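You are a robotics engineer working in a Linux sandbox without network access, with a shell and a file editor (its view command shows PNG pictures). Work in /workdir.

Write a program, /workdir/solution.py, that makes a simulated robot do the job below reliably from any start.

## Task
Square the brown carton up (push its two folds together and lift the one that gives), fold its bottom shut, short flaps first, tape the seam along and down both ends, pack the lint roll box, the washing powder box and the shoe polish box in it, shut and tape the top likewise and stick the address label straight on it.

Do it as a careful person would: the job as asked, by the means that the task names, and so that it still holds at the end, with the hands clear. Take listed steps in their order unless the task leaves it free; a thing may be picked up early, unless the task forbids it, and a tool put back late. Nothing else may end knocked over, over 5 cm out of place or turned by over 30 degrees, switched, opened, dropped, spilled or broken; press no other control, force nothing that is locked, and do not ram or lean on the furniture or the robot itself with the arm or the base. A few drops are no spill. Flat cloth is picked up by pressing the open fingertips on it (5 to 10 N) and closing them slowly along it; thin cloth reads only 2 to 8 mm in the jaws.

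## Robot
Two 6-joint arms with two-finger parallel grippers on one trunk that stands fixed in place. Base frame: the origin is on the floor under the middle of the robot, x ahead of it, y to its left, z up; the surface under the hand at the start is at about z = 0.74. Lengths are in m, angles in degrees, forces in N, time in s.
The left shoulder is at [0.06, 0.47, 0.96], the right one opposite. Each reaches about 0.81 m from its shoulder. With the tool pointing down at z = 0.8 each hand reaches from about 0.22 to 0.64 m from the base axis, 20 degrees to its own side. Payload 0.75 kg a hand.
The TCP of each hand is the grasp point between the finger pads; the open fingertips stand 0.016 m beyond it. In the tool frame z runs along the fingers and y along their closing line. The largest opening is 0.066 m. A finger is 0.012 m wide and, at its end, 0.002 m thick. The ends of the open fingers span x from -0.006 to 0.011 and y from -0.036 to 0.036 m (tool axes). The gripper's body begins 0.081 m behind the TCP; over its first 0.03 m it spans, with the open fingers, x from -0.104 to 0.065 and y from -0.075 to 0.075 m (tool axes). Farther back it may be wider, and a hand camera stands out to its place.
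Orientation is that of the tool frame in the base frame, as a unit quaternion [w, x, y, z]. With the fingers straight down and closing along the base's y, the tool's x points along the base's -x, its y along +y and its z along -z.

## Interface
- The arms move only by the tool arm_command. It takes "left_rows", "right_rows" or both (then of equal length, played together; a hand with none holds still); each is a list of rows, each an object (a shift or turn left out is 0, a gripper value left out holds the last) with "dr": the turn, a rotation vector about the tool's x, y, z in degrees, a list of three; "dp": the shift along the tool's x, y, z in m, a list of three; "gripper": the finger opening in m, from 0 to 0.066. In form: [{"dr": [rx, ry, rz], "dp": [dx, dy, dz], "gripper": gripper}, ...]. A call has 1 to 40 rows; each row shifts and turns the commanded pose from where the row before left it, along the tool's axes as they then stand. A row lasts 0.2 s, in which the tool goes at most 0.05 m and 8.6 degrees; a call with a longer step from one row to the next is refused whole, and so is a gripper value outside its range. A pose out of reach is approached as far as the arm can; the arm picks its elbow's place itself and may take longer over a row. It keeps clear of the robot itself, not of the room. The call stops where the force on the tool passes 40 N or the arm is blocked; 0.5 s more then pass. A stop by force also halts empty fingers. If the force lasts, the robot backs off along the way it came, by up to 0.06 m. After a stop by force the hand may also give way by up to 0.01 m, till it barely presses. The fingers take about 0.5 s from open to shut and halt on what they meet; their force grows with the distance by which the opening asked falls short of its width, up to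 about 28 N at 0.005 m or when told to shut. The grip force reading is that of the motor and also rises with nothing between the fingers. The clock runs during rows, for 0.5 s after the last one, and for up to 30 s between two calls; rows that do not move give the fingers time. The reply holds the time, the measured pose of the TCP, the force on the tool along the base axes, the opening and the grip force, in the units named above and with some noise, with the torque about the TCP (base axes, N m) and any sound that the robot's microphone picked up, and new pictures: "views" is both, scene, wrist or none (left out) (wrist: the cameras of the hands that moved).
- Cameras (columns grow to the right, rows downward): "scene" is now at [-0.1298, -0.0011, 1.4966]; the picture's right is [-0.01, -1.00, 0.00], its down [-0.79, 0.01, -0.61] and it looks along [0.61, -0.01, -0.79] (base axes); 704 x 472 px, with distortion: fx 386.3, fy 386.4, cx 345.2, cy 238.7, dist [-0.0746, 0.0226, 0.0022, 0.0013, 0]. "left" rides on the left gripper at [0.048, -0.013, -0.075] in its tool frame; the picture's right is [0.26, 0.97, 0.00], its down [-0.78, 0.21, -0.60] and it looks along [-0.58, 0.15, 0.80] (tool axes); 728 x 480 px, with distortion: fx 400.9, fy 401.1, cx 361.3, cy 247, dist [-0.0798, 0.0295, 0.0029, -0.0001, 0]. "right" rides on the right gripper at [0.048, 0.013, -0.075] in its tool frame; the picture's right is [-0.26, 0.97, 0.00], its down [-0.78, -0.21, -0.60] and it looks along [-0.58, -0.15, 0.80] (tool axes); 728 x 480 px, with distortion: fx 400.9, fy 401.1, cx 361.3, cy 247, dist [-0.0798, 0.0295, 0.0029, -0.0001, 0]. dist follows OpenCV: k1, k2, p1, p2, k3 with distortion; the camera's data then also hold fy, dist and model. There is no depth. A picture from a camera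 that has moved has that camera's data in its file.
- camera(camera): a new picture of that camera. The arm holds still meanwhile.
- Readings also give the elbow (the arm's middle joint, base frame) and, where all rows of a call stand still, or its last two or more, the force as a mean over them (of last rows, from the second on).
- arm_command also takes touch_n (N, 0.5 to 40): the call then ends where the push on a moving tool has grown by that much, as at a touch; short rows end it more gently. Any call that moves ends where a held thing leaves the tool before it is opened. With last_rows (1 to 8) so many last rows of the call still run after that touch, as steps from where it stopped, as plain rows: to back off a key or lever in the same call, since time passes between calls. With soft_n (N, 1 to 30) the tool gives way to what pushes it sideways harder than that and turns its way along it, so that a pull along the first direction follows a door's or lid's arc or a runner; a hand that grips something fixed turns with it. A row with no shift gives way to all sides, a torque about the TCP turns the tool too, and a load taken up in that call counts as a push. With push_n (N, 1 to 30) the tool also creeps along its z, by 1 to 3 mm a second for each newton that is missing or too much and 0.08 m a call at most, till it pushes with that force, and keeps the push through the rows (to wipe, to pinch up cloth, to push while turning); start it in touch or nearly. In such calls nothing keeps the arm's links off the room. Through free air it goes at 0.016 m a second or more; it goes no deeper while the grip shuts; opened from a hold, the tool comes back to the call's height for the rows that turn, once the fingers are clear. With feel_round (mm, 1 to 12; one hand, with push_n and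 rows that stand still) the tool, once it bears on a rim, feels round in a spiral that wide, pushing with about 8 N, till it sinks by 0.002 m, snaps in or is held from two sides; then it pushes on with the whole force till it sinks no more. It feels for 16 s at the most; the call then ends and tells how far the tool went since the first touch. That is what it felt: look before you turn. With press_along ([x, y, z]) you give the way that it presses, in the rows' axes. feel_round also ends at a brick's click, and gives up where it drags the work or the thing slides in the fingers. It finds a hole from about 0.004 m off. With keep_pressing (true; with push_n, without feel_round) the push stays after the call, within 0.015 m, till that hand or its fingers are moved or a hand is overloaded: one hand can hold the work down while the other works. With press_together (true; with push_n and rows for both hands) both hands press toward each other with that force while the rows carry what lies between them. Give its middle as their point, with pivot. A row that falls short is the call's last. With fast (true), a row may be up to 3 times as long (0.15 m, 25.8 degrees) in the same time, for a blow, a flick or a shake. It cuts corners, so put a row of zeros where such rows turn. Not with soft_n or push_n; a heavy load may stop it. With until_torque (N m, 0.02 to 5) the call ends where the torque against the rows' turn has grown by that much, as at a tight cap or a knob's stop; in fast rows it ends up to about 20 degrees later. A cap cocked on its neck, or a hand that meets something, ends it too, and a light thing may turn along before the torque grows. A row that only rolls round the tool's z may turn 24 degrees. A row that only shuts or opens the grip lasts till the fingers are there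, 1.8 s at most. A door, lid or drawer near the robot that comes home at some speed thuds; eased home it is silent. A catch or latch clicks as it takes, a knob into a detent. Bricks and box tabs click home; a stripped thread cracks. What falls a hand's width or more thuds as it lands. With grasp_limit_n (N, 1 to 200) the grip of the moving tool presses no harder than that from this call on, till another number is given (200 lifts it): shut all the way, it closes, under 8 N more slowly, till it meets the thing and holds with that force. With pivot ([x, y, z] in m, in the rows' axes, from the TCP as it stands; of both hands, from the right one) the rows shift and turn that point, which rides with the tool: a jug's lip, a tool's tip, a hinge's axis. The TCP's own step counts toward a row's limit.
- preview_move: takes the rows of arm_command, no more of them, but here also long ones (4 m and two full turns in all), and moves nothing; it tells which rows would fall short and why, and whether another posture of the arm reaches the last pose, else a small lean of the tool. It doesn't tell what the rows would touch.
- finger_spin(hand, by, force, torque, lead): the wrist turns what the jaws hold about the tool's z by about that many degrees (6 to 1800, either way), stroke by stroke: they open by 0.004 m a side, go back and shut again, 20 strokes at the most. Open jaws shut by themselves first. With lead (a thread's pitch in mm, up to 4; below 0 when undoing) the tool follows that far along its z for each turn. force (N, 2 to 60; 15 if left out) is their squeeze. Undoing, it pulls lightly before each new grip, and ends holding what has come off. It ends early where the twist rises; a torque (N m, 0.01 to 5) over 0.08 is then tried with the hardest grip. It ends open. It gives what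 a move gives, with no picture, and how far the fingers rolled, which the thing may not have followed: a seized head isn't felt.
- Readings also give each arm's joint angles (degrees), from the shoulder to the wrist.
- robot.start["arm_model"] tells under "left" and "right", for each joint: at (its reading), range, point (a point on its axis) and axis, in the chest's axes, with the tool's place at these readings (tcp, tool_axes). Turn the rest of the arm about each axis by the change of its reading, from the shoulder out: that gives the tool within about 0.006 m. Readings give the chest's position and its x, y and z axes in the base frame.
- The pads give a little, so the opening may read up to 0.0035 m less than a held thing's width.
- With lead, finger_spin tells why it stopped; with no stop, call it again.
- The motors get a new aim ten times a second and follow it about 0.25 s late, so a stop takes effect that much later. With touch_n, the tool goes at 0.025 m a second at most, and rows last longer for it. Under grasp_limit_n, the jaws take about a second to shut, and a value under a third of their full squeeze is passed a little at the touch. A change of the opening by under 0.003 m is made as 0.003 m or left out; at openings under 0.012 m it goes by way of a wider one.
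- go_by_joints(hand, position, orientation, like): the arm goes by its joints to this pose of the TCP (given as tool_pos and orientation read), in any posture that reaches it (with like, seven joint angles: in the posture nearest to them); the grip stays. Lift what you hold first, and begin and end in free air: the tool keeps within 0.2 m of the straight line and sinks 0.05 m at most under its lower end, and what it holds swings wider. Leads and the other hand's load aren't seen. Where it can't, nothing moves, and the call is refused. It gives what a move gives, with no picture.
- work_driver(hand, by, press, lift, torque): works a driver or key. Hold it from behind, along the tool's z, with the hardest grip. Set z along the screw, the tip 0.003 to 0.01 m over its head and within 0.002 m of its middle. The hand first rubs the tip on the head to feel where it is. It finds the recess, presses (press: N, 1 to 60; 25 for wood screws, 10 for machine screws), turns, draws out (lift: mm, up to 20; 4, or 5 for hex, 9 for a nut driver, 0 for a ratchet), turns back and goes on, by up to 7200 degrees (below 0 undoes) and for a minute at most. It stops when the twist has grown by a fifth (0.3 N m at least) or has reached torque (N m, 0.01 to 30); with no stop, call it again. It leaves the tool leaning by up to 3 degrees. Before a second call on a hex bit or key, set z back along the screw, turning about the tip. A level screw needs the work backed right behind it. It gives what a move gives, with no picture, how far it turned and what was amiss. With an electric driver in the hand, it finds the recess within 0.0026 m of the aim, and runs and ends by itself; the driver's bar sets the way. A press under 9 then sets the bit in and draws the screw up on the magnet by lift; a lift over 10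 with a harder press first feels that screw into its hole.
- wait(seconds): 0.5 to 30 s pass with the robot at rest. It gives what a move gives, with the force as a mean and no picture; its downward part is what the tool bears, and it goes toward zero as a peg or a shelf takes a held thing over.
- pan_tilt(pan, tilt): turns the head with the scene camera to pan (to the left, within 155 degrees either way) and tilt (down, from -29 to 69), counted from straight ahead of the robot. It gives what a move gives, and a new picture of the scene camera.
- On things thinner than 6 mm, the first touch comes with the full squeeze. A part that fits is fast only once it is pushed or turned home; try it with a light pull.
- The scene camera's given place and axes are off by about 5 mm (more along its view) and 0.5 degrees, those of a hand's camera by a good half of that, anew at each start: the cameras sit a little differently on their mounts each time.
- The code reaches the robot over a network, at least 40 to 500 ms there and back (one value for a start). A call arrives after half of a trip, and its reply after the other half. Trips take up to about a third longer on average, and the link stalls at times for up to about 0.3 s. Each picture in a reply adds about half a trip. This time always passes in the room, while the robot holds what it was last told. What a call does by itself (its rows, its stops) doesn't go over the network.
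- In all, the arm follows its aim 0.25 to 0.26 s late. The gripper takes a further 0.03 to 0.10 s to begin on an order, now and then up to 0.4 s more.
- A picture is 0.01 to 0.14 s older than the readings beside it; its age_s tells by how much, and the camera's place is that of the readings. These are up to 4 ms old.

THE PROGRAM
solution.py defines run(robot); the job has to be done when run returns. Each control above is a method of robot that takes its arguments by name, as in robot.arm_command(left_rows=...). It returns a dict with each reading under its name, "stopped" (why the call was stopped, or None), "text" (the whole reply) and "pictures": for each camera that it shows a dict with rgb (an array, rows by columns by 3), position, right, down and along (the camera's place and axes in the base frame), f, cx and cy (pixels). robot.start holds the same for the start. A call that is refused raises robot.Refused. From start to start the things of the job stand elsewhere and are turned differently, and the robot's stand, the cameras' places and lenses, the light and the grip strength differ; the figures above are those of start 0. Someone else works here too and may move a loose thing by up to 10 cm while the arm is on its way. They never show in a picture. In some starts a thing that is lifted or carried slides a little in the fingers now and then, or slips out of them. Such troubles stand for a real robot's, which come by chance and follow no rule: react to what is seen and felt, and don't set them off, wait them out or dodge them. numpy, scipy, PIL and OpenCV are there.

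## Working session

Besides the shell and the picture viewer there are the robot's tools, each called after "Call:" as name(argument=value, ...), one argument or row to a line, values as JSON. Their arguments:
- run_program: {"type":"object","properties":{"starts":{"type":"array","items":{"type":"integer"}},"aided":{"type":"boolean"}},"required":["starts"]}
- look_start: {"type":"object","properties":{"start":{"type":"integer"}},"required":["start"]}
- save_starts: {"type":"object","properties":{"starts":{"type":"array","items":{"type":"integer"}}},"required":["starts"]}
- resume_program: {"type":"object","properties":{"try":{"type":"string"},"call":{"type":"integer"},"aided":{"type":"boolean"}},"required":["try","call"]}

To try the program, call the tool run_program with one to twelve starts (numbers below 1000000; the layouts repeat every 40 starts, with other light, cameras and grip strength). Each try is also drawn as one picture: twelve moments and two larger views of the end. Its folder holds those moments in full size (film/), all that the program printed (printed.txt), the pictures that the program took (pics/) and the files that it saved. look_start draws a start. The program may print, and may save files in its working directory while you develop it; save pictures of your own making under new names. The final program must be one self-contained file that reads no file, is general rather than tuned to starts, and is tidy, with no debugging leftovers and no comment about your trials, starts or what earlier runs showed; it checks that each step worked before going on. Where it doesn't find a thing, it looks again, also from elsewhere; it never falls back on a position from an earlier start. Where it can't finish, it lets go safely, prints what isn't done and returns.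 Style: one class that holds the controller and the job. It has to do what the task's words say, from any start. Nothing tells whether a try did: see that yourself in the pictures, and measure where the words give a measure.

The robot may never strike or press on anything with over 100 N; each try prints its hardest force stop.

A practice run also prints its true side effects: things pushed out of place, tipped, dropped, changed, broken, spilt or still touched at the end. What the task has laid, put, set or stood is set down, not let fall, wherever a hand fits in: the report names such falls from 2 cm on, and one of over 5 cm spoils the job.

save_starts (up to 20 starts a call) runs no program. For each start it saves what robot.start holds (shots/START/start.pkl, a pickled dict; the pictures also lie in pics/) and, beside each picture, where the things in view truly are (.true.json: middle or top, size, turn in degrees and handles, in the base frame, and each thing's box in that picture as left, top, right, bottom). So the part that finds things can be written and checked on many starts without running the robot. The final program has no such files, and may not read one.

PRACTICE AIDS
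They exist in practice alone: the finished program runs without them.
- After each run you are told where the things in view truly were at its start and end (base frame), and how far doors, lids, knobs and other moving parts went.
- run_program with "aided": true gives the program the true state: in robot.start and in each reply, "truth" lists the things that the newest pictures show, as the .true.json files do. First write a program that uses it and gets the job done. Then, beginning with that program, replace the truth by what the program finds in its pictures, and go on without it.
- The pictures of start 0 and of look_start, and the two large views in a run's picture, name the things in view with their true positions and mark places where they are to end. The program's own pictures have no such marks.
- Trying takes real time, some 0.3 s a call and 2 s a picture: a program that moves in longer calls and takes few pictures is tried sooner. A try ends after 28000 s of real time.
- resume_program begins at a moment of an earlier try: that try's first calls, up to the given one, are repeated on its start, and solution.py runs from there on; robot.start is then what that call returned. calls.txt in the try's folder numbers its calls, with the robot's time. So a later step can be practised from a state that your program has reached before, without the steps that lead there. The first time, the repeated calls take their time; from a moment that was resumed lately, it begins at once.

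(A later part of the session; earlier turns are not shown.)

```bash
cd /workdir; cat src/a_head.py
```

```text
"""Erects, packs, tapes and labels a carton with two soft six-joint arms and three cameras."""
import itertools

import cv2
import numpy as np
from scipy import optimize, sparse
import scipy.sparse.linalg
from scipy.spatial.transform import Rotation

X, Y, Z = np.eye(3)
NONE = np.zeros(3)
HANDS = ("left", "right")
SIDE = {"left": -1, "right": 1}
OTHER = {"left": "right", "right": "left"}
TABLE = 0.742
PLATFORM = np.array([[-0.4, -0.7, 0.833], [0.19, -0.7, 0.833], [0.19, 0.7, 0.833], [-0.4, 0.7, 0.833]])

# The joints: range, stiffness (N m a degree), lag by friction (degrees) and sag under the arm's weight (degrees a N m).
LIMITS = np.array([[-175, 175], [-104, 70], [2, 178], [-175, 175], [-105, 126], [-175, 175]], float)
STIFFNESS = np.array([1.25, 4.6, 4.0, 1.0, 1.6, 0.2])
FRICTION = np.array([0.15, 0.66, 0.42, 0.18, 0.24, 0.19])
SAG = np.array([0.0, 0.13, 0.115, 0.95, 0.45, 1.0])
UPPER_ARM, FOREARM, WRIST = np.array([0.06, 0.0, 0.3]), 0.3, 0.1998
OPEN = 0.066
DOWN = np.diag([-1.0, 1.0, -1.0])
TIP = np.array([0.0025, 0.0, 0.015])
FOLD_TIP = {"left": np.array([0.0025, -0.002, 0.016]), "right": np.array([0.0025, -0.016, 0.016])}
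FOLD_OPENING = {"left": 0.0, "right": 0.032}
REST = np.array([-10.0, -20.0, 105.0, 0.0, 85.0, 0.0])
SURVEY = np.array([[-7, 30, 63, 29, 110, -61], [58, 24, 70, -51, 63, -114], [79, -45, 154, -102, 31, -116],
                   [78, -18, 119, 153, -79, -157], [42, 35, 37, 11, 71, 128], [-40, -40, 145, 75, 90, 70],
                   [-29, -28, 150, -129, -88, 126], [40, -10, 105, 0, 85, 10]], float)


class Failed(Exception):
    """A step of the job could not be done."""


def vec(*values):
    return np.array(values, float)


def sin(degrees):
    return np.sin(np.radians(degrees))


def cos(degrees):
    return np.cos(np.radians(degrees))


def unit(v):
    return np.asarray(v, float) / np.linalg.norm(v)


def wrap(degrees, period=360):
    return (degrees + period / 2) % period - period / 2


def heading(degrees):
    return vec(cos(degrees), sin(degrees), 0)


def azimuth(v):
    return np.degrees(np.arctan2(v[1], v[0]))


def turn(axis, degrees):
    """The rotation about a unit axis."""
    k = np.array([[0, -axis[2], axis[1]], [axis[2], 0, -axis[0]], [-axis[1], axis[0], 0]])
    return np.eye(3) + sin(degrees) * k + (1 - cos(degrees)) * k @ k


def to_vector(rotation):
    return Rotation.from_matrix(rotation).as_rotvec(degrees=True)


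def from_vector(degrees):
    angle = np.linalg.norm(degrees)
    return turn(degrees / angle, angle) if angle > 1e-9 else np.eye(3)


def frame(z, x=None, y=None):
    """Axes with this z, and x or y as near to the given one as can be."""
    z = unit(z)
    x = unit(np.cross(y, z) if x is None else x - z * (x @ z))
    return np.c_[x, np.cross(z, x), z]


def at(point, axes, tool_point=TIP, force=NONE):
    """The waypoint that brings a point of the tool to a place, where it exerts a force."""
    return point - axes @ tool_point, axes, np.r_[force, np.cross(axes @ tool_point, force)]


def shifted(waypoint, shift):
    """The waypoint moved, without its force."""
    return at(waypoint[0] + shift, waypoint[1], NONE)


def loaded(waypoint, force, tool_point=TIP):
    """The waypoint with a further force."""
    return waypoint[0], waypoint[1], waypoint[2] + at(NONE, waypoint[1], tool_point, force)[2]


def between(a, b, share):
    return (a[0] + (b[0] - a[0]) * share, a[1] @ from_vector(to_vector(a[1].T @ b[1]) * share),
            a[2] + (b[2] - a[2]) * share)


def steps(a, b, step, angle):
    return max(1, int(np.ceil(max(np.linalg.norm(b[0] - a[0]) / step,
                                  np.linalg.norm(to_vector(a[1].T @ b[1])) / angle) - 1e-6)))


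def shoulder(hand):
    return vec(0.06, -0.47 * SIDE[hand], 0.96)


def forward(hand, q):
    """The TCP, the tool's axes, the elbow and the wrist at these joint angles."""
    s = SIDE[hand]
    axes = turn(Z, s * q[0]) @ turn(Y, q[1])
    elbow = shoulder(hand) + axes @ UPPER_ARM
    axes = axes @ turn(Y, q[2])
    wrist = elbow + axes[:, 2] * FOREARM
    axes = axes @ turn(Z, s * q[3]) @ turn(Y, q[4]) @ turn(Z, s * q[5])
    return wrist + axes[:, 2] * WRIST, axes, elbow, wrist


def inverse(hand, waypoint):
    """The joint angles for a pose, with the wrist bent either way; none if it is out of reach."""
    s, upper = SIDE[hand], np.linalg.norm(UPPER_ARM)
    w = waypoint[0] - waypoint[1][:, 2] * WRIST - shoulder(hand)
    d = np.linalg.norm(w)
    if not 0.1 < d < upper + FOREARM - 0.008:
        return []
    slope = np.degrees(np.arctan2(np.hypot(w[0], w[1]), w[2]))
    lift = slope - np.degrees(np.arccos((upper**2 + d * d - FOREARM**2) / (2 * upper * d))
                              + np.arctan2(UPPER_ARM[0], UPPER_ARM[2]))
    pitch = slope + np.degrees(np.arccos((FOREARM**2 + d * d - upper**2) / (2 * FOREARM * d)))
    m = (turn(Z, azimuth(w)) @ turn(Y, pitch)).T @ waypoint[1]
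    bend = np.degrees(np.arccos(np.clip(m[2, 2], -1, 1)))
    return [vec(s * azimuth(w), lift, pitch - lift, s * azimuth(k * m[:, 2]), k * bend,
                s * azimuth((-k * m[2, 0], k * m[2, 1]))) for k in (1, -1)]


def nearest(hand, waypoint, like):
    found = [like + wrap(q - like) for q in inverse(hand, waypoint)]
    return min(found, key=lambda q: np.abs(q - like).sum()) if found else None


def margin(q):
    return min((q - LIMITS[:, 0]).min(), (LIMITS[:, 1] - q).min())


def jacobian(hand, q):
    """The TCP's shift and turn for a turn of each joint (radians)."""
    s = SIDE[hand]
    tcp, axes, elbow, wrist = forward(hand, q)
    base = turn(Z, s * q[0])
    fore = base @ turn(Y, q[1] + q[2])
    turns = np.array([s * Z, base[:, 1], base[:, 1], s * fore[:, 2], (fore @ turn(Z, s * q[3]))[:, 1], s * axes[:, 2]])
    places = np.array([shoulder(hand), shoulder(hand), elbow, wrist, wrist, wrist])
    return np.c_[np.cross(turns, tcp - places), turns].T


def own_weight(hand, q):
    """The torque with which each joint holds the arm up."""
    tcp, axes, elbow, wrist = forward(hand, q)
    torque = np.zeros(6)
    for weight, centre, joints in ((7.8, (shoulder(hand) + elbow) / 2, 2), (8.8, (elbow + wrist) / 2, 3),
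                                   (8.3, wrist + axes @ vec(-0.012, 0, 0.085), 6)):
        torque[:joints] += (jacobian(hand, q).T @ np.r_[weight * Z, np.cross(centre - tcp, weight * Z)])[:joints]
    return torque


def project(view, points):
    """The pixels (column, row) of points; those outside the lens's field land far off the picture."""
    local = (np.asarray(points) - view["place"]) @ view["axes"]
    depth = np.maximum(local[..., 2], 1e-3)
    x, y = np.clip(local[..., 0] / depth, -2, 2), np.clip(local[..., 1] / depth, -2, 2)
    k1, k2, p1, p2, k3 = view["dist"]
    r2 = x * x + y * y
    gain = 1 + r2 * (k1 + r2 * (k2 + r2 * k3))
    return np.stack([view["f"] * (x * gain + 2 * p1 * x * y + p2 * (r2 + 2 * x * x)) + view["cx"],
                     view["fy"] * (y * gain + p1 * (r2 + 2 * y * y) + 2 * p2 * x * y) + view["cy"]], -1)


def undistort(view, pixels):
    """The rays through pixels in the camera's axes, with z = 1."""
    lens = np.array([[view["f"], 0, view["cx"]], [0, view["fy"], view["cy"]], [0, 0, 1.0]])
    flat = cv2.undistortPoints(np.asarray(pixels, float).reshape(-1, 1, 2), lens, np.asarray(view["dist"], float))
    return np.c_[flat.reshape(-1, 2), np.ones(len(flat))]


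def on_level(view, pixels, z):
    rays = undistort(view, pixels) @ view["axes"].T
    return view["place"] + rays * ((z - view["place"][2]) / np.minimum(rays[:, 2], -1e-3))[:, None]


def corrected(shot, error):
    """A picture with its camera's true pose, given six joint offsets and the mount's shift and turn."""
    place, axes = shot["place"], shot["axes"]
    if shot["camera"] in HANDS:
        read, true = forward(shot["camera"], shot["q"]), forward(shot["camera"], shot["q"] + error[:6])
        change = true[1] @ read[1].T
        place, axes = true[0] + change @ (place - read[0]), change @ axes
    return {**shot, "place": place + axes @ error[6:9], "axes": axes @ from_vector(error[9:])}


def feature_tracks(shots):
    """Points seen in three pictures or more, each as a list of (picture, ray in its camera's axes)."""
    sift, found = cv2.SIFT_create(1500, contrastThreshold=0.02), []
    for shot in shots:
        zoom = 2 if shot["camera"] == "scene" else 1
        grey = cv2.resize(cv2.cvtColor(shot["rgb"], cv2.COLOR_RGB2GRAY), None, fx=zoom, fy=zoom,
                          interpolation=cv2.INTER_CUBIC)
        lit = (cv2.blur(grey, (15, 15)) > 0.35 * np.percentile(grey, 85)).astype(np.uint8)
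        keys, marks = sift.detectAndCompute(grey, cv2.erode(lit, np.ones((9, 9), np.uint8)))
        pixels = (np.array([k.pt for k in keys] or [(0, 0)]) + 0.5) / zoom - 0.5
        found.append((marks, undistort(shot, pixels), on_level(shot, pixels, TABLE + 0.03)))
    parent = {}

    def root(node):
        while parent.setdefault(node, node) != node:
            node = parent[node]
        return node

    for i, j in itertools.combinations(range(len(shots)), 2):
        if shots[i]["camera"] == shots[j]["camera"] == "scene" or min(len(found[i][1]), len(found[j][1])) < 12:
            continue
        pairs = np.array([(a.queryIdx, a.trainIdx) for a, b in cv2.BFMatcher().knnMatch(found[i][0], found[j][0], 2)
                          if a.distance < 0.75 * b.distance], int).reshape(-1, 2)
        pairs = pairs[np.linalg.norm(found[i][2][pairs[:, 0]] - found[j][2][pairs[:, 1]], axis=1) < 0.25]
        if len(pairs) >= 12:
            good = cv2.findEssentialMat(found[i][1][pairs[:, 0], :2], found[j][1][pairs[:, 1], :2], np.eye(3),
                                        cv2.RANSAC, 0.999, 0.003)[1]
            if good is not None and np.count_nonzero(good) >= 10:
                for a, b in pairs[good.ravel() > 0]:
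                    parent[root((i, a))] = root((j, b))
    groups = {}
    for node in list(parent):
        groups.setdefault(root(node), []).append(node)
    return [[(i, found[i][1][k]) for i, k in group] for group in groups.values()
            if len({i for i, _ in group}) == len(group) >= 3]


def meeting_point(places, directions):
    across = np.eye(3) - directions[:, :, None] * directions[:, None, :] / (directions**2).sum(1)[:, None, None]
    return np.linalg.solve(across.sum(0) + 1e-9 * np.eye(3), np.einsum("nij,nj->i", across, places))


def adjust_bundle(shots):
    """The errors of the arms and camera mounts that make the pictures agree, and each camera's count of good points."""
    cameras, tracks, points = HANDS + ("scene",), [], []
    for track in feature_tracks(shots):
        point = meeting_point(np.array([shots[i]["place"] for i, _ in track]),
                              np.array([shots[i]["axes"] @ ray for i, ray in track]))
        if 0.2 < point[0] < 1.0 and 0.66 < point[2] < 1.05:
            tracks.append(track)
            points.append(point)
    if len(tracks) < 50:
        raise Failed("the cameras see too little to be calibrated")
    seen_in = np.array([i for track in tracks for i, _ in track])
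    which = np.array([n for n, track in enumerate(tracks) for _ in track])
    rays = np.array([ray[:2] for track in tracks for _, ray in track])
    owner = np.array([cameras.index(shot["camera"]) for shot in shots])
    spread = np.outer((1, 1, 2), (0.6, 0.4, 0.4, 2, 2, 1.5, 0.0025, 0.0025, 0.0035, 0.2, 0.2, 0.2))
    prior = np.r_[(0.7 / spread.ravel())**2, np.full(3 * len(points), 10.0)]
    columns = np.repeat(np.c_[owner[seen_in, None] * 12 + np.arange(12), 36 + which[:, None] * 3 + np.arange(3)], 2, 0)
    errors, points = np.zeros((3, 12)), np.array(points)

    def misfit(error, point):
        views = [corrected(shot, error[k]) for shot, k in zip(shots, owner)]
        local = np.einsum("nji,nj->ni", np.array([v["axes"] for v in views])[seen_in],
                          point[which] - np.array([v["place"] for v in views])[seen_in])
        return (local[:, :2] / local[:, 2:] - rays) * 400

    for tolerance in np.maximum(25 * 0.75**np.arange(20), 0.7):
        miss = misfit(errors, points)
        weight = 1 / np.sqrt(1 + (miss**2).sum(1, keepdims=True) / tolerance**2)
        slopes = [misfit(errors + 1e-5 * e, points) for e in np.eye(12)]
        slopes += [misfit(errors, points + 1e-5 * e) for e in np.eye(3)]
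        slopes = np.stack([(s - miss) * weight / 1e-5 for s in slopes], -1)
        system = sparse.csr_matrix((slopes.ravel(), (np.repeat(np.arange(miss.size), 15), columns.ravel())),
                                   shape=(miss.size, len(prior)))
        change = sparse.linalg.spsolve((system.T @ system + sparse.diags(prior)).tocsc(),
                                       system.T @ (miss * weight).ravel()
                                       + prior * np.r_[errors.ravel(), np.zeros(points.size)])
        errors, points = errors - change[:36].reshape(3, 12), points - change[36:].reshape(-1, 3)
    good = np.linalg.norm(misfit(errors, points), axis=1) < 1.2
    return dict(zip(cameras, errors)), np.bincount(owner[seen_in][good], minlength=3)


def block(centre, yaw, size):
    """An upright box as an obstacle: its middle, axes and half size."""
    return np.array(centre, float), turn(Z, yaw), np.array(size, float) / 2


def on_table(place, size, offset=(0, 0)):
    """A block on the table; place is x, y and heading, and the offset goes along and across that heading."""
    return block(vec(*place[:2], TABLE + size[2] / 2) + turn(Z, place[2]) @ vec(*offset[:2], 0), place[2], size)


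def gap_to(spheres, box):
    """The least distance of spheres (rows of x, y, z, radius) from a box."""
    out = np.abs((spheres[:, :3] - box[0]) @ box[1]) - box[2]
    return (np.linalg.norm(np.maximum(out, 0), axis=1) + np.minimum(out.max(1), 0) - spheres[:, 3]).min()


def footprint(box):
    """Points round the sides of an upright box, as spheres 5 mm over the table."""
    corners = box[0] + np.array([(-1, -1, 0), (1, -1, 0), (1, 1, 0), (-1, 1, 0)]) * box[2] @ box[1].T
    ring = np.linspace(corners, np.roll(corners, -1, 0), 8, endpoint=False).reshape(-1, 3)
    return np.c_[ring[:, :2], np.full((len(ring), 2), (TABLE + 0.005, 0))]


def clearance(things, zones):
    """The least distance over the table between small blocks and larger ones."""
    points = np.concatenate([footprint(thing) for thing in things])
    return min((gap_to(points, zone) for zone in zones), default=1.0)


def gap_between(a, b):
    return (np.linalg.norm(a[:, None, :3] - b[None, :, :3], axis=2) - a[:, 3:] - b[:, 3]).min()


def hand_spheres(opening):
    """The fingers (first ten rows), rail, cameras and wrist as spheres in the tool's axes."""
    finger = ((0.0025, 0.001, 0.010, 0.005), (0.002, 0.002, -0.004, 0.009), (0, 0.004, -0.02, 0.014),
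              (0, 0.006, -0.04, 0.02), (0, 0.008, -0.062, 0.025))
    return np.array([(x, s * (opening / 2 + y), z, r) for x, y, z, r in finger for s in (-1, 1)]
                    + [(x, y, -0.097, 0.017) for x in (-0.012, 0.012) for y in np.linspace(-0.06, 0.06, 5)]
                    + [(0.046, -0.01, -0.094, 0.018), (0.046, 0.01, -0.094, 0.018), (-0.055, 0, -0.12, 0.028),
                       (-0.086, 0, -0.118, 0.028), (0, 0, -0.135, 0.04), (0, 0, -0.17, 0.035), (0, 0, -0.2, 0.04)])


def placed(spheres, pose):
    return np.c_[pose[0] + spheres[:, :3] @ pose[1].T, spheres[:, 3]]


def rod(a, b, radius, count):
    return np.c_[np.linspace(a, b, count), np.full(count, radius)]
```

```bash
cd /workdir; cat src/b_see.py src/c_things.py
```

```text
def log_colour(rgb):
    """Log ratios of red to green and green to blue, and the log brightness."""
    level = np.log(cv2.GaussianBlur(rgb.astype(np.float32), (0, 0), 0.6) + 6)
    return np.stack([level[..., 0] - level[..., 1], level[..., 1] - level[..., 2], level.mean(-1)], -1)


def sample(image, pixels):
    flat = np.asarray(pixels, np.float32).reshape(len(pixels), -1, 2)
    values = cv2.remap(image, flat[..., 0], flat[..., 1], cv2.INTER_LINEAR, borderMode=cv2.BORDER_REPLICATE)
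    return values.reshape(pixels.shape[:-1] + image.shape[2:])


def in_sight(view, points, faces=()):
    """Which points lie in the picture with neither an arm nor one of the faces before them."""
    pixels, rays = project(view, points), points - view["place"]
    seen = (pixels > 3).all(1) & (pixels < np.array(view["rgb"].shape[1::-1]) - 4).all(1)
    length = np.linalg.norm(rays, axis=1)
    rays = rays / length[:, None]
    spheres = np.concatenate(view["arms"])
    spheres = spheres[np.linalg.norm(spheres[:, :3] - view["place"], axis=1) > spheres[:, 3] + 0.012]
    centres = spheres[:, :3] - view["place"]
    along = rays @ centres.T
    seen &= ~(((centres**2).sum(1) - along**2 < spheres[:, 3]**2) & (along > 0) & (along < length[:, None])).any(1)
    for face in [PLATFORM, *faces]:
        normal = np.cross(face[1] - face[0], face[2] - face[1])
        reach = ((face[0] - view["place"]) @ normal) / (rays @ normal + 1e-15)
        hits = view["place"] + rays * reach[:, None]
        inward = np.cross(normal, np.roll(face, -1, 0) - face)
        seen &= ~((hits @ inward.T > (inward * face).sum(1)).all(1) & (reach > 0) & (reach < length - 0.004))
    return seen


def wood_colour(views):
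    """The table's colour in one camera's pictures, against which all other colours are judged."""
    points = np.random.default_rng(0).random((3000, 3)) * (0.45, 0.9, 0) + (0.24, -0.5, TABLE)
    colours = np.concatenate([sample(log_colour(v["rgb"]), project(v, points))[in_sight(v, points)] for v in views])
    return np.median(colours[colours[:, 2] > np.percentile(colours[:, 2], 55)], 0)


def likeness(view, colour):
    """How much each pixel has a colour, from 0 to 1."""
    a, b, light = np.moveaxis(view["colour"], -1, 0)
    ramps = {"card": lambda: ((a + b + 0.19 * light - 0.04) / 0.06, (0.35 - a + b) / 0.1, (0.6 - a - b) / 0.1),
             "green": lambda: ((-a - 0.14) / 0.12, (b + 0.2) / 0.1),
             "blue": lambda: ((-a - b - 0.5) / 0.15, (-b - 0.25) / 0.1),
             "red": lambda: ((a - 0.2) / 0.15, (a - b - 0.25) / 0.15),
             "orange": lambda: ((b - 0.2) / 0.12, (a - 0.1) / 0.1),
             "gun": lambda: ((a - 0.17) / 0.1, (a + b - 0.3) / 0.15),
             "white": lambda: ((-a - b - 0.12) / 0.1, (light + 0.6) / 0.25, (a + 0.3) / 0.1, (b + 0.42) / 0.1),
             "dark": lambda: ((-light - 0.5) / 0.25, (-a - b - 0.15) / 0.12)}[colour]()
    return np.clip(np.min(ramps, 0), 0, 1).astype(np.float32)


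def outline(view, faces):
    mask = np.zeros(view["rgb"].shape[:2], np.uint8)
    for face in faces:
        ring = np.linspace(face, np.roll(face, -1, 0), 3, endpoint=False, axis=1).reshape(-1, 3)
        cv2.fillPoly(mask, [np.round(project(view, ring) * 16).astype(np.int32)], 1, shift=4)
    return mask.astype(np.float32)


def rims(faces):
    return np.concatenate([np.stack([face, np.roll(face, -1, 0)], 1) for face in faces])


def fit(views, model, guess, spread, colour, screens=(), scales=(1, 0.5, 0.2, 0.08)):
    """The parameters at which a model's edges lie best on those in the pictures, and how well they do (0 to 1).

    The model gives the faces and the edges of the thing; screens are faces that may hide it."""
    guess, spread, random = np.array(guess, float), np.array(spread, float), np.random.default_rng(0)
    best, maps, quality = guess, [likeness(view, colour) for view in views], 0.0
    counts = np.ceil(np.linalg.norm(np.diff(model(guess)[1], axis=1)[:, 0], axis=1) / 0.008).astype(int)
    edge = np.repeat(np.arange(len(counts)), counts)
    share = np.concatenate([(np.arange(n) + 0.5) / n for n in counts])[:, None]

    def points(edges):
        return edges[edge, 0] * (1 - share) + edges[edge, 1] * share

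    for scale in scales:
        faces, edges = model(best)
        here, moved = points(edges), [points(model(best + 0.01 * s)[1]) for s in np.diag(spread)]
        profiles, slopes, offsets = [], [], np.arange(-40, 40.1, 0.5)
        for view, like in zip(views, maps):
            pixels = project(view, here)
            tangent = project(view, here + 0.01 * (edges[edge, 1] - edges[edge, 0])) - pixels
            tangent /= np.linalg.norm(tangent, axis=1, keepdims=True) + 1e-9
            seen = in_sight(view, here, list(faces) + list(screens))
            if not seen.any():
                continue
            pixels, tangent = pixels[seen], tangent[seen]
            normal = tangent[:, ::-1] * (1, -1)
            line = pixels[:, None] + offsets[:, None] * normal[:, None]
            shade = sum(sample(view["colour"], line + k * tangent[:, None]) for k in (-1.2, 0, 1.2)) * vec(0.6, 0.6, 0.33)
            jump = np.linalg.norm(np.roll(shade, -2, 1) - np.roll(shade, 2, 1), axis=2)
            mask, has = outline(view, faces), sample(like, line)
            side = sample(mask, pixels + 3 * normal) - sample(mask, pixels - 3 * normal)
            border = sum(np.roll(has, -k, 1) - np.roll(has, k, 1) for k in (1, 2, 4, 6)) / 4
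            profiles.append(0.6 * jump / (jump + 0.15) + 0.6 * side[:, None] * border)
            slopes.append(np.stack([((project(view, m[seen]) - pixels) * normal).sum(1) * 100 for m in moved], 1))
        if not profiles:
            return best, 0.0
        profiles, slopes = np.concatenate(profiles).astype(np.float32), np.concatenate(slopes)
        profiles -= np.median(profiles[:, 50:-50], axis=1, keepdims=True)
        profiles[:, :8] = profiles[:, -8:] = 0
        blur = np.clip(0.25 * scale * np.median(np.linalg.norm(slopes, axis=1)), 0.4, 4)
        smooth = cv2.GaussianBlur(profiles, (0, 1), 2 * blur)

        def scores(changes):
            where = np.clip(80 + 2 * changes @ slopes.T, 0, 159.9)
            low, rows = where.astype(int), np.arange(len(slopes))
            value = smooth[rows, low] + (smooth[rows, low + 1] - smooth[rows, low]) * (where - low)
            return value.mean(1) - 0.001 * (((best - guess) / spread + changes)**2).sum(1)

        change = np.zeros(len(guess))
        for reach in (1, 0.5):
            tries = np.r_[[change], change + random.uniform(-1, 1, (700, len(guess))) * scale * reach]
            change = tries[scores(tries).argmax()]
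        for reach, axis in itertools.product((1, 0.3, 0.1), np.eye(len(guess))):
            tries = change + np.linspace(-1, 1, 21)[:, None] * axis * scale * reach
            change = tries[scores(tries).argmax()]
        best, quality = best + change * spread, scores(change[None])[0] * min(1, len(slopes) / (0.25 * len(edge)))
    return best, quality


def from_above(view, colour, z):
    """A grid over the table at height z, 4 mm fine, and how much it has a colour: -0.5 to 0.5, or 0 where hidden."""
    grid = np.stack(np.meshgrid(np.arange(0.08, 0.8, 0.004), np.arange(-0.68, 0.48, 0.004), [z], indexing="ij"), -1)[:, :, 0]
    seen = in_sight(view, grid.reshape(-1, 3)).reshape(grid.shape[:2])
    return grid, (sample(cv2.blur(likeness(view, colour), (2, 2)), project(view, grid)) - 0.5) * seen


def candidates(view, colour, z, size, yaws, count=2, rim=0.02):
    """The places and headings at which a rectangle of a colour stands out best from what lies round it."""
    grid, like = from_above(view, colour, z)
    reach = int((np.hypot(*size[:2]) / 2 + rim) / 0.004) + 2
    cells = np.moveaxis(np.mgrid[-reach:reach + 1, -reach:reach + 1], 0, -1) * 0.004
    scores = []
    for yaw in yaws:
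        out = (np.abs(cells @ turn(Z, yaw)[:2, :2]) - np.array(size[:2]) / 2).max(-1)
        inside, ring = out < 0, (out > 0.002) & (out < rim)
        scores.append(cv2.filter2D(like, -1, inside / inside.sum() - 0.7 * ring / ring.sum(), borderType=cv2.BORDER_CONSTANT))
    scores, found = np.array(scores), []
    while len(found) < count and scores.max() > 0.3:
        k, i, j = np.unravel_index(scores.argmax(), scores.shape)
        found.append(vec(*grid[i, j, :2], yaws[k]))
        scores[:, np.linalg.norm(grid - grid[i, j], axis=-1) < 0.7 * size[1]] = 0
    return found


def best_fit(fits, least):
    place, quality = max(fits, key=lambda found: found[1], default=(None, 0))
    return place if quality > least else None


def quad(centre, u, v):
    return np.array([centre - u - v, centre + u - v, centre + u + v, centre - u + v])


def cuboid(centre, axes, half):
    h = axes.T * np.array(half)[:, None]
    return [quad(centre + s * h[k], h[k - 1], h[k - 2]) for k in range(3) for s in (-1, 1)]


def disc(centre, axes, radius, count=16):
    return centre + radius * np.array([heading(a) for a in np.arange(count) * 360 / count]) @ axes.T


# The things: sizes in m. The gun's axes are x toward its nose, y to the side that trails, z toward its hub.
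GOODS = {"lint roll box": ("green", vec(0.105, 0.047, 0.047)), "washing powder box": ("blue", vec(0.085, 0.052, 0.04)),
         "shoe polish box": ("red", vec(0.08, 0.045, 0.036))}
LONG, SHORT, WALL, FLAP = 0.1135, 0.0785, 0.051, 0.075
FLAT = vec(0.372, 0.25)
LABEL, LABEL_HEIGHT = vec(0.114, 0.076), 0.075
ROLL, ROLLER, HANDLE = vec(0.0325, 0.01, 0.001), vec(0.141, -0.051, 0.001), vec(-0.091, -0.017, 0.002)
SHAPES = {"gun": (((0.13, 0.024, 0.044), HANDLE), ((0.106, 0.06, 0.06), ROLL), ((0.06, 0.106, 0.06), ROLL),
                  ((0.085, 0.085, 0.06), ROLL), ((0.08, 0.06, 0.056), (0.115, -0.035))),
          "label": (((0.145, 0.12, 0.076), (0.0145, 0)),), "flat": (((*FLAT, 0.011), NONE),),
          **{name: ((size, NONE),) for name, (_, size) in GOODS.items()}}

# Where both arms reach the carton best: x, y and the heading of its seam, for shutting it and for packing it.
SHUTTING, PACKING = np.linspace((0.39, -0.14, 136), (0.385, -0.08, 141.5), 7), vec(0.335, 0.0, 90)


def blocks(name, place):
    return [on_table(place, size, offset) for size, offset in SHAPES[name]]


def box_model(size):
    def model(p):
        faces = cuboid(vec(p[0], p[1], TABLE + size[2] / 2), turn(Z, p[2]), size / 2)
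        return faces, rims(faces)
    return model


def flat_model(p):
    """The flat carton from above: p is its middle and the heading toward its left fold."""
    along, across, centre = heading(p[2]), heading(p[2] - 90), vec(p[0], p[1], TABLE + 0.011)
    faces = [quad(centre + along * s + across * t, along * length, across * width)
             for s, length in ((0.111, 0.075), (-0.075, 0.111)) for t, width in ((-0.088, 0.037), (0, 0.051), (0.088, 0.037))]
    return faces, rims(faces)


def tube_model(p):
    """The opened carton on its side: p is the middle of its lower wall, its heading and the angle at its left fold."""
    along, across = heading(p[2]), heading(p[2] - 90)
    long, short = along * 0.112, (Z * sin(p[3]) - along * cos(p[3])) * 0.0765
    centre = vec(p[0], p[1], TABLE + 0.003) + short
    faces = [quad(centre + s * out + across * t, side, across * width) for out, side in ((short, long), (long, short))
             for s in (-1, 1) for t, width in ((-0.088, 0.037), (0, 0.051), (0.088, 0.037))]
    return faces, rims(faces)


def label_model(p):
    """The label on its feeder: p is its middle and the heading from its free end to its other."""
    face = quad(vec(p[0], p[1], TABLE + LABEL_HEIGHT), heading(p[2]) * LABEL[0] / 2, heading(p[2] + 90) * LABEL[1] / 2)
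    return [face], rims([face])


def gun_shape(origin, axes):
    top, bottom = disc(ROLL + 0.0235 * Z, np.eye(3), 0.053), disc(ROLL - 0.0235 * Z, np.eye(3), 0.053)
    handle = cuboid(HANDLE, np.eye(3), (0.063, 0.0105, 0.013))
    tape = [np.array([a - 0.0235 * Z, b - 0.0235 * Z, b + 0.0235 * Z, a + 0.0235 * Z])
            for a, b in ((vec(0.076, 0.04, 0.001), vec(0.124, -0.059, 0.001)),
                         (vec(0.124, -0.059, 0.001), ROLLER + vec(0.008, -0.012, 0)))]
    faces = [top, bottom] + handle + tape + [np.array([top[i - 1], top[i], bottom[i], bottom[i - 1]]) for i in range(16)]
    edges = np.r_[rims([top, bottom, disc(ROLL + 0.0235 * Z, np.eye(3), 0.037)] + handle),
                  [face[pair] for face in tape for pair in ([0, 1], [2, 3])]]
    return [origin + face @ axes.T for face in faces], origin + edges @ axes.T


def gun_model(p):
    return gun_shape(vec(p[0], p[1], TABLE + 0.029), turn(Z, p[2]))


def carton_faces(centre, along, across, up, upper, lower):
    """The walls and flaps. Flap angles go by side: ahead along, back along, ahead across, back across."""
    faces = []
    for k, (out, edge, hinge) in enumerate(((along * LONG, across * SHORT, WALL - 0.003),
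                                            (-along * LONG, across * SHORT, WALL - 0.003),
                                            (across * SHORT, along * LONG, WALL), (-across * SHORT, along * LONG, WALL))):
        inward = unit(np.cross(up, edge))
        inward *= -np.sign(inward @ out)
        faces.append(quad(centre + out, edge, up * hinge))
        for way, angle in ((up, upper[k]), (-up, lower[k])):
            flap = (way * cos(angle) + inward * sin(angle)) * (FLAP + 0.003 * sin(angle)**2) / 2
            faces.append(quad(centre + out + way * hinge + flap, edge * (0.96 if k < 2 else 0.995), flap))
    return faces


def carton_model(height, lower):
    """The standing carton: p is its middle, heading, skew and the angles of its upper flaps."""
    def model(p):
        faces = carton_faces(vec(p[0], p[1], height), heading(p[2]), heading(p[2] + 90 + p[3]), Z, p[4:], [lower] * 4)
        return faces, rims(faces)
    return model


MODELS = {"gun": (gun_model, "gun", 0.2), "label": (label_model, "white", 0.3), "flat": (flat_model, "card", 0.12),
          **{name: (box_model(size), colour, 0.35) for name, (colour, size) in GOODS.items()}}
```

```bash
cd /workdir; cat src/d_ctrl.py
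```

```text
class Packer:
    """The controller of the two arms, and the job."""

    def __init__(self, robot):
        self.robot, self.reading, self.heard = robot, robot.start, []
        self.error = {camera: np.zeros(12) for camera in HANDS + ("scene",)}
        self.opening = {hand: OPEN for hand in HANDS}
        self.held = {hand: np.zeros((0, 4)) for hand in HANDS}
        self.payload = {hand: (0.0, NONE) for hand in HANDS}
        self.aim, self.aim_joints, self.sent, self.trim, self.drag = {}, {}, {}, {}, {}
        self.obstacles = {"platform": block((-0.117, 0, 0.79), 0, (0.6, 1.3, 0.086)),
                          "leaflets": block((0.96, 0, 0.85), 0, (0.4, 2, 0.3)),
                          "other work": block((0.6, 0.7, 0.78), 0, (0.56, 0.6, 0.1)),
                          "head": block((-0.25, 0, 1.3), 0, (0.3, 0.16, 0.9))}
        self.wood, self.things, self.carton = {}, {}, None
        for hand in HANDS:
            self.adopt(hand)

    # Readings

    def call(self, control, **arguments):
        reply = getattr(self.robot, control)(**arguments)
        if "left_tool_pos" in reply:
            self.reading = reply
        self.heard += [line for line in reply["text"].split("\n") if line.startswith("heard")]
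        return reply

    def read_pose(self, hand):
        w, x, y, z = self.reading[hand + "_orientation"]
        return np.array(self.reading[hand + "_tool_pos"]), Rotation.from_quat([x, y, z, w]).as_matrix()

    def joints(self, hand):
        """The true joint angles; the finer reading of the tool's pose sharpens them."""
        q = np.delete(self.reading[hand + "_joint angles"], 2)
        (place, axes), model = self.read_pose(hand), forward(hand, q)
        q = q + self.joint_change(hand, q, place - model[0], to_vector(axes @ model[1].T))
        return q + self.error[hand][:6]

    def joint_change(self, hand, q, shift, twist):
        scale = vec(1, 1, 1, 0.2, 0.2, 0.2)
        slopes = jacobian(hand, q) * scale[:, None]
        return np.linalg.solve(slopes.T @ slopes + 4e-4 * np.eye(6), slopes.T @ (np.r_[np.degrees(shift), twist] * scale))

    def pose(self, hand):
        return at(*forward(hand, self.joints(hand))[:2], NONE)

    def point(self, hand, tool_point=TIP):
        place, axes, _ = self.pose(hand)
        return place + axes @ tool_point

    def width(self, hand):
        return self.reading[hand + "_width"]

    def adopt(self, hand):
        """Takes the hand's present pose as its aim, as the robot does after a stop."""
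        self.aim_joints[hand], self.aim[hand], self.sent[hand] = self.joints(hand), self.pose(hand), self.read_pose(hand)
        self.trim[hand], self.drag[hand] = np.zeros(6), np.zeros(6)

    def shoot(self, camera, head=None):
        """A picture with its camera's pose as read; head is the pan and tilt for the scene camera."""
        if head is None or np.abs(np.subtract(self.reading["head pan, tilt"], head)).max() < 1:
            picture = self.call("camera", camera=camera)["pictures"][camera]
        else:
            picture = self.call("pan_tilt", pan=float(head[0]), tilt=float(head[1]))["pictures"][camera]
        shot = {key: picture[key] for key in ("f", "fy", "cx", "cy", "dist")}
        shot.update(camera=camera, rgb=np.ascontiguousarray(picture["rgb"], np.uint8), place=np.array(picture["position"]),
                    axes=frame(np.array(picture["along"]), x=np.array(picture["right"])),
                    arms=[self.spheres(hand, self.joints(hand)) for hand in HANDS])
        if camera in HANDS:
            shot["q"] = self.joints(camera) - self.error[camera][:6]
        return shot

    # Room for the arms

    def spheres(self, hand, q, opening=None):
        """The hand, what it holds, the forearm and the upper arm (last twelve rows)."""
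        tcp, axes, elbow, wrist = forward(hand, q)
        tool = np.r_[hand_spheres(self.opening[hand] if opening is None else opening), self.held[hand]]
        return np.r_[placed(tool, (tcp, axes)), rod(wrist, elbow, 0.042, 7), rod(elbow, shoulder(hand), 0.045, 5)]

    def room(self, hand, path, opening=None, ignore=(), extra=(), fingers=True, partner=True):
        """The least distance from anything at each posture of a path."""
        boxes = [box for name, box in self.obstacles.items() if not name.startswith(tuple(ignore))] + list(extra)
        others = rod(shoulder(hand), shoulder(hand) - 0.12 * Z, 0.08, 3)
        if partner:
            others = np.r_[others, self.spheres(OTHER[hand], self.aim_joints[OTHER[hand]])]
        gaps = []
        for q in path:
            body = self.spheres(hand, q, opening)[0 if fingers else 10:]
            gap = min(gap_between(body[:-8], others), gap_between(body[:-13], body[-4:]),
                      (body[:, 2] - body[:, 3]).min() - TABLE, *(gap_to(body[:-2], box) for box in boxes))
            gaps.append(min(gap, gap_between(body, others[3:])) if partner else gap)
        return np.array(gaps)

    def trace(self, hand, waypoints, start=None):
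        """Joint paths along waypoints that keep within the joints' ranges, for each bend of the wrist."""
        dense = [waypoints[0]]
        for a, b in zip(waypoints, waypoints[1:]):
            count = steps(a, b, 0.03, 12)
            dense += [between(a, b, (i + 1) / count) for i in range(count)]
        paths = []
        for q in inverse(hand, dense[0]) if start is None else [start]:
            path = []
            for waypoint in dense:
                last, q = q, nearest(hand, waypoint, q)
                if q is None or margin(q - self.error[hand][:6]) < 2 or np.abs(q - last).max() > 50:
                    break
                path.append(q)
            else:
                paths.append(np.array(path))
        return paths

    def ease(self, hand, path):
        """How well a joint path keeps from the joints' ends, a straight wrist and a stretched elbow; 1 at best."""
        return min(1, min(map(margin, path)) / 15, np.abs(path[:, 4]).min() / 25, (path[:, 2].min() - 20) / 25)

    def workable(self, hand, waypoints, least=0.004, **options):
        return any(self.ease(hand, path) > 0.15 and self.room(hand, path, partner=False, **options).min() > least
                   for path in self.trace(hand, waypoints))

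    def route(self, hand, goal):
        """Postures that lead through free air to the goal."""
        start, random = self.aim_joints[hand], np.random.default_rng(0)
        ends = self.room(hand, [start, goal]) - 0.004

        def free(a, b):
            path = np.linspace(a, b, int(np.abs(b - a).max() / 4) + 2)
            need = np.minimum(ends[0] + 0.001 * np.abs(path - start).max(1), ends[1] + 0.001 * np.abs(path - goal).max(1))
            return all(self.room(hand, [path[i]])[0] >= min(need[i], 0.03) for i in random.permutation(len(path)))

        if free(start, goal):
            return [goal]
        trees = [[start]], [[goal]]
        for attempt in range(3000):
            near, far = trees[attempt % 2], trees[1 - attempt % 2]
            branch = near[random.integers(len(near)) if attempt > 150 else 0]
            via = branch[-1] + random.random() * (far[0][0] - branch[-1]) * (attempt % 3 > 0)
            via = via + random.normal(size=6) * vec(15, 15, 15, 25, 20, 25) * min(2, 0.4 + attempt / 100)
            if margin(via) < 8 or via[2] < 20 or not free(branch[-1], via):
                continue
            near.append(branch + [via])
            for other in sorted(far, key=lambda b: np.abs(b[-1] - via).sum())[:2] + far[:1]:
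                if free(via, other[-1]):
                    way = near[-1] + other[::-1]
                    return (way[::-1] if attempt % 2 else way)[1:]
        raise Failed(f"the {hand} arm finds no free way")

    # Motion

    def command(self, hand, q, load):
        """The pose to ask for, so that the soft joints come to q and the tool exerts the load."""
        self.drag[hand] = np.clip(self.drag[hand] + (q - self.aim_joints[hand]) / 0.5, -1, 1)
        self.aim_joints[hand] = q
        weight, centre = self.payload[hand]
        load = load + np.r_[weight * Z, np.cross(forward(hand, q)[1] @ centre, weight * Z)]
        ask = (q - self.error[hand][:6] + SAG * own_weight(hand, q) + FRICTION * self.drag[hand] + self.trim[hand]
               + jacobian(hand, q).T @ load / STIFFNESS)
        return forward(hand, np.clip(ask, LIMITS[:, 0] + 0.3, LIMITS[:, 1] - 0.3))[:2]

    def play(self, poses, grip, **options):
        """Sends the hands through lists of commanded poses; false if the robot stopped short."""
        rows = {hand: [] for hand in poses}
        for goals in zip(*poses.values()):
            legs = {hand: (at(*self.sent[hand], NONE), at(*goal, NONE)) for hand, goal in zip(poses, goals)}
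            count = max(steps(a, b, 0.048, 8.3) for a, b in legs.values())
            for (hand, (a, b)), i in itertools.product(legs.items(), range(count)):
                (place, axes), self.sent[hand] = self.sent[hand], between(a, b, (i + 1) / count)[:2]
                rows[hand].append({"dp": (axes.T @ (self.sent[hand][0] - place)).tolist(),
                                   "dr": to_vector(axes.T @ self.sent[hand][1]).tolist(),
                                   **({"gripper": float(grip[hand])} if hand in grip else {})})
        self.opening.update(grip)
        for first in range(0, len(rows[next(iter(rows))]), 40):
            reply = self.call("arm_command", **{hand + "_rows": rows[hand][first:first + 40] for hand in rows}, **options)
            if reply["stopped"] or "out of reach" in reply["text"]:
                for hand in rows:
                    self.adopt(hand)
                return False
        return True

    def move(self, paths, step=0.02, angle=6, grip=None, hold=0, **options):
        """Moves the hands together along equally long lists of waypoints, by so much a row."""
        aims = {hand: [(self.aim[hand], self.aim_joints[hand])] for hand in paths}
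        for goals in zip(*paths.values()):
            legs = {hand: (aims[hand][-1][0], goal) for hand, goal in zip(paths, goals)}
            count = max(max(steps(a, b, step, angle), int(np.linalg.norm(b[2][:3] - a[2][:3]) / 3)) for a, b in legs.values())
            for (hand, (a, b)), i in itertools.product(legs.items(), range(count)):
                waypoint = between(a, b, (i + 1) / count)
                q = nearest(hand, waypoint, aims[hand][-1][1])
                if q is None or margin(q - self.error[hand][:6]) < -1:
                    raise Failed(f"the {hand} arm can't follow its path")
                aims[hand].append((waypoint, q))
        poses = {}
        for hand, path in aims.items():
            poses[hand] = [self.command(hand, q, waypoint[2]) for waypoint, q in path[1:]]
            poses[hand] += poses[hand][-1:] * hold
            self.aim[hand] = path[-1][0]
        return self.play(poses, grip or {}, **options)

    def go(self, hand, *waypoints, grip=None, **options):
        return self.move({hand: waypoints}, grip=None if grip is None else {hand: grip}, **options)

    def shift(self, hand, by, **options):
        return self.go(hand, shifted(self.aim[hand], by), **options)

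    def set_grip(self, hand, opening, force=200):
        return self.go(hand, self.aim[hand], grip=opening, hold=3 if force == 200 else 6, grasp_limit_n=force)

    def settle(self, *hands, within=0.002, but=(), rounds=4):
        """Trims the command till the fingertips are at their aim, except along the given directions."""
        for _ in range(rounds):
            astray = {}
            for hand in hands:
                place, axes, _ = self.pose(hand)
                miss, twist = self.aim[hand][0] - place, to_vector(self.aim[hand][1] @ axes.T)
                for direction in but:
                    miss, twist = miss - direction * (direction @ miss), NONE
                if np.linalg.norm(miss) > within or np.linalg.norm(twist) > 600 * within:
                    self.trim[hand] = np.clip(self.trim[hand] + 0.8 * self.joint_change(
                        hand, self.aim_joints[hand], miss, twist), -4, 4)
                    astray[hand] = [self.aim[hand]]
            if not astray or not self.move(astray, hold=1):
                return

    def jump(self, hand, q):
        """Goes to a posture nearby by the joints, which also ties the rows' commanded pose down anew."""
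        self.trim[hand] = np.zeros(6)
        place, axes = self.sent[hand] = self.command(hand, q, np.zeros(6))
        self.aim[hand] = at(*forward(hand, q)[:2], NONE)
        x, y, z, w = Rotation.from_matrix(axes).as_quat().tolist()
        try:
            stopped = self.call("go_by_joints", hand=hand, position=place.tolist(), orientation=[w, x, y, z],
                                like=np.insert(q - self.error[hand][:6], 2, 0).tolist())["stopped"]
        except self.robot.Refused:
            stopped = True
        if stopped:
            self.adopt(hand)
        return not stopped

    def travel(self, hand, goal, grip=None):
        """Takes the arm through free air to a posture."""
        if grip is not None and grip != self.opening[hand]:
            self.set_grip(hand, grip)
        for _ in range(3):
            for via in self.route(hand, goal):
                start = self.aim_joints[hand]
                path = np.linspace(start, via, int(np.abs(via - start).max() / 6) + 2)[1:]
                if np.abs(np.r_[start[4], path[:, 4]]).min() < 15:
                    arrived = all(self.jump(hand, q) for q in path[::-1][::10][::-1])
                else:
                    arrived = self.play({hand: [self.command(hand, q, np.zeros(6)) for q in path]}, {})
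                if not arrived:
                    break
            else:
                if self.jump(hand, goal) and np.abs(self.joints(hand) - goal).max() < 12:
                    return
            self.adopt(hand)
        raise Failed(f"the {hand} arm is held up on its way")

    def approach(self, hand, waypoints, grip=None):
        """Travels to the first waypoint, in the posture in which the arm can best follow them all."""
        paths = self.trace(hand, waypoints)
        if not paths:
            raise Failed(f"the {hand} arm can't reach its work")
        best = max(paths, key=lambda path: self.ease(hand, path) - np.abs(path[0] - self.aim_joints[hand]).sum() / 1500)
        self.travel(hand, best[0], grip)

    def rest(self, *hands):
        for hand in hands:
            if np.abs(self.aim_joints[hand] - REST).max() > 1:
                self.travel(hand, REST)

    def calibrate(self):
        """Finds the offsets of the joints and camera mounts from pictures taken in many postures."""
        self.obstacles["unseen"] = block((0.5, 0, 0.78), 0, (0.7, 1.4, 0.1))
        self.rest(*HANDS)
        shots = [self.shoot("scene", head) for head in ((15, 50), (-15, 50), (0, 55))]
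        for hand in HANDS:
            for q in SURVEY:
                self.travel(hand, q)
                shots.append(self.shoot(hand))
            self.rest(hand)
        self.error, counts = adjust_bundle(shots)
        if counts[:2].min() < 100 or counts[2] < 20:
            raise Failed("the cameras could not be calibrated")
        for hand in HANDS:
            self.aim_joints[hand] = self.aim_joints[hand] + self.error[hand][:6]
            self.aim[hand] = at(*forward(hand, self.aim_joints[hand])[:2], NONE)
        for camera, error in self.error.items():
            self.wood[camera] = wood_colour([corrected(shot, error) for shot in shots if shot["camera"] == camera])
```

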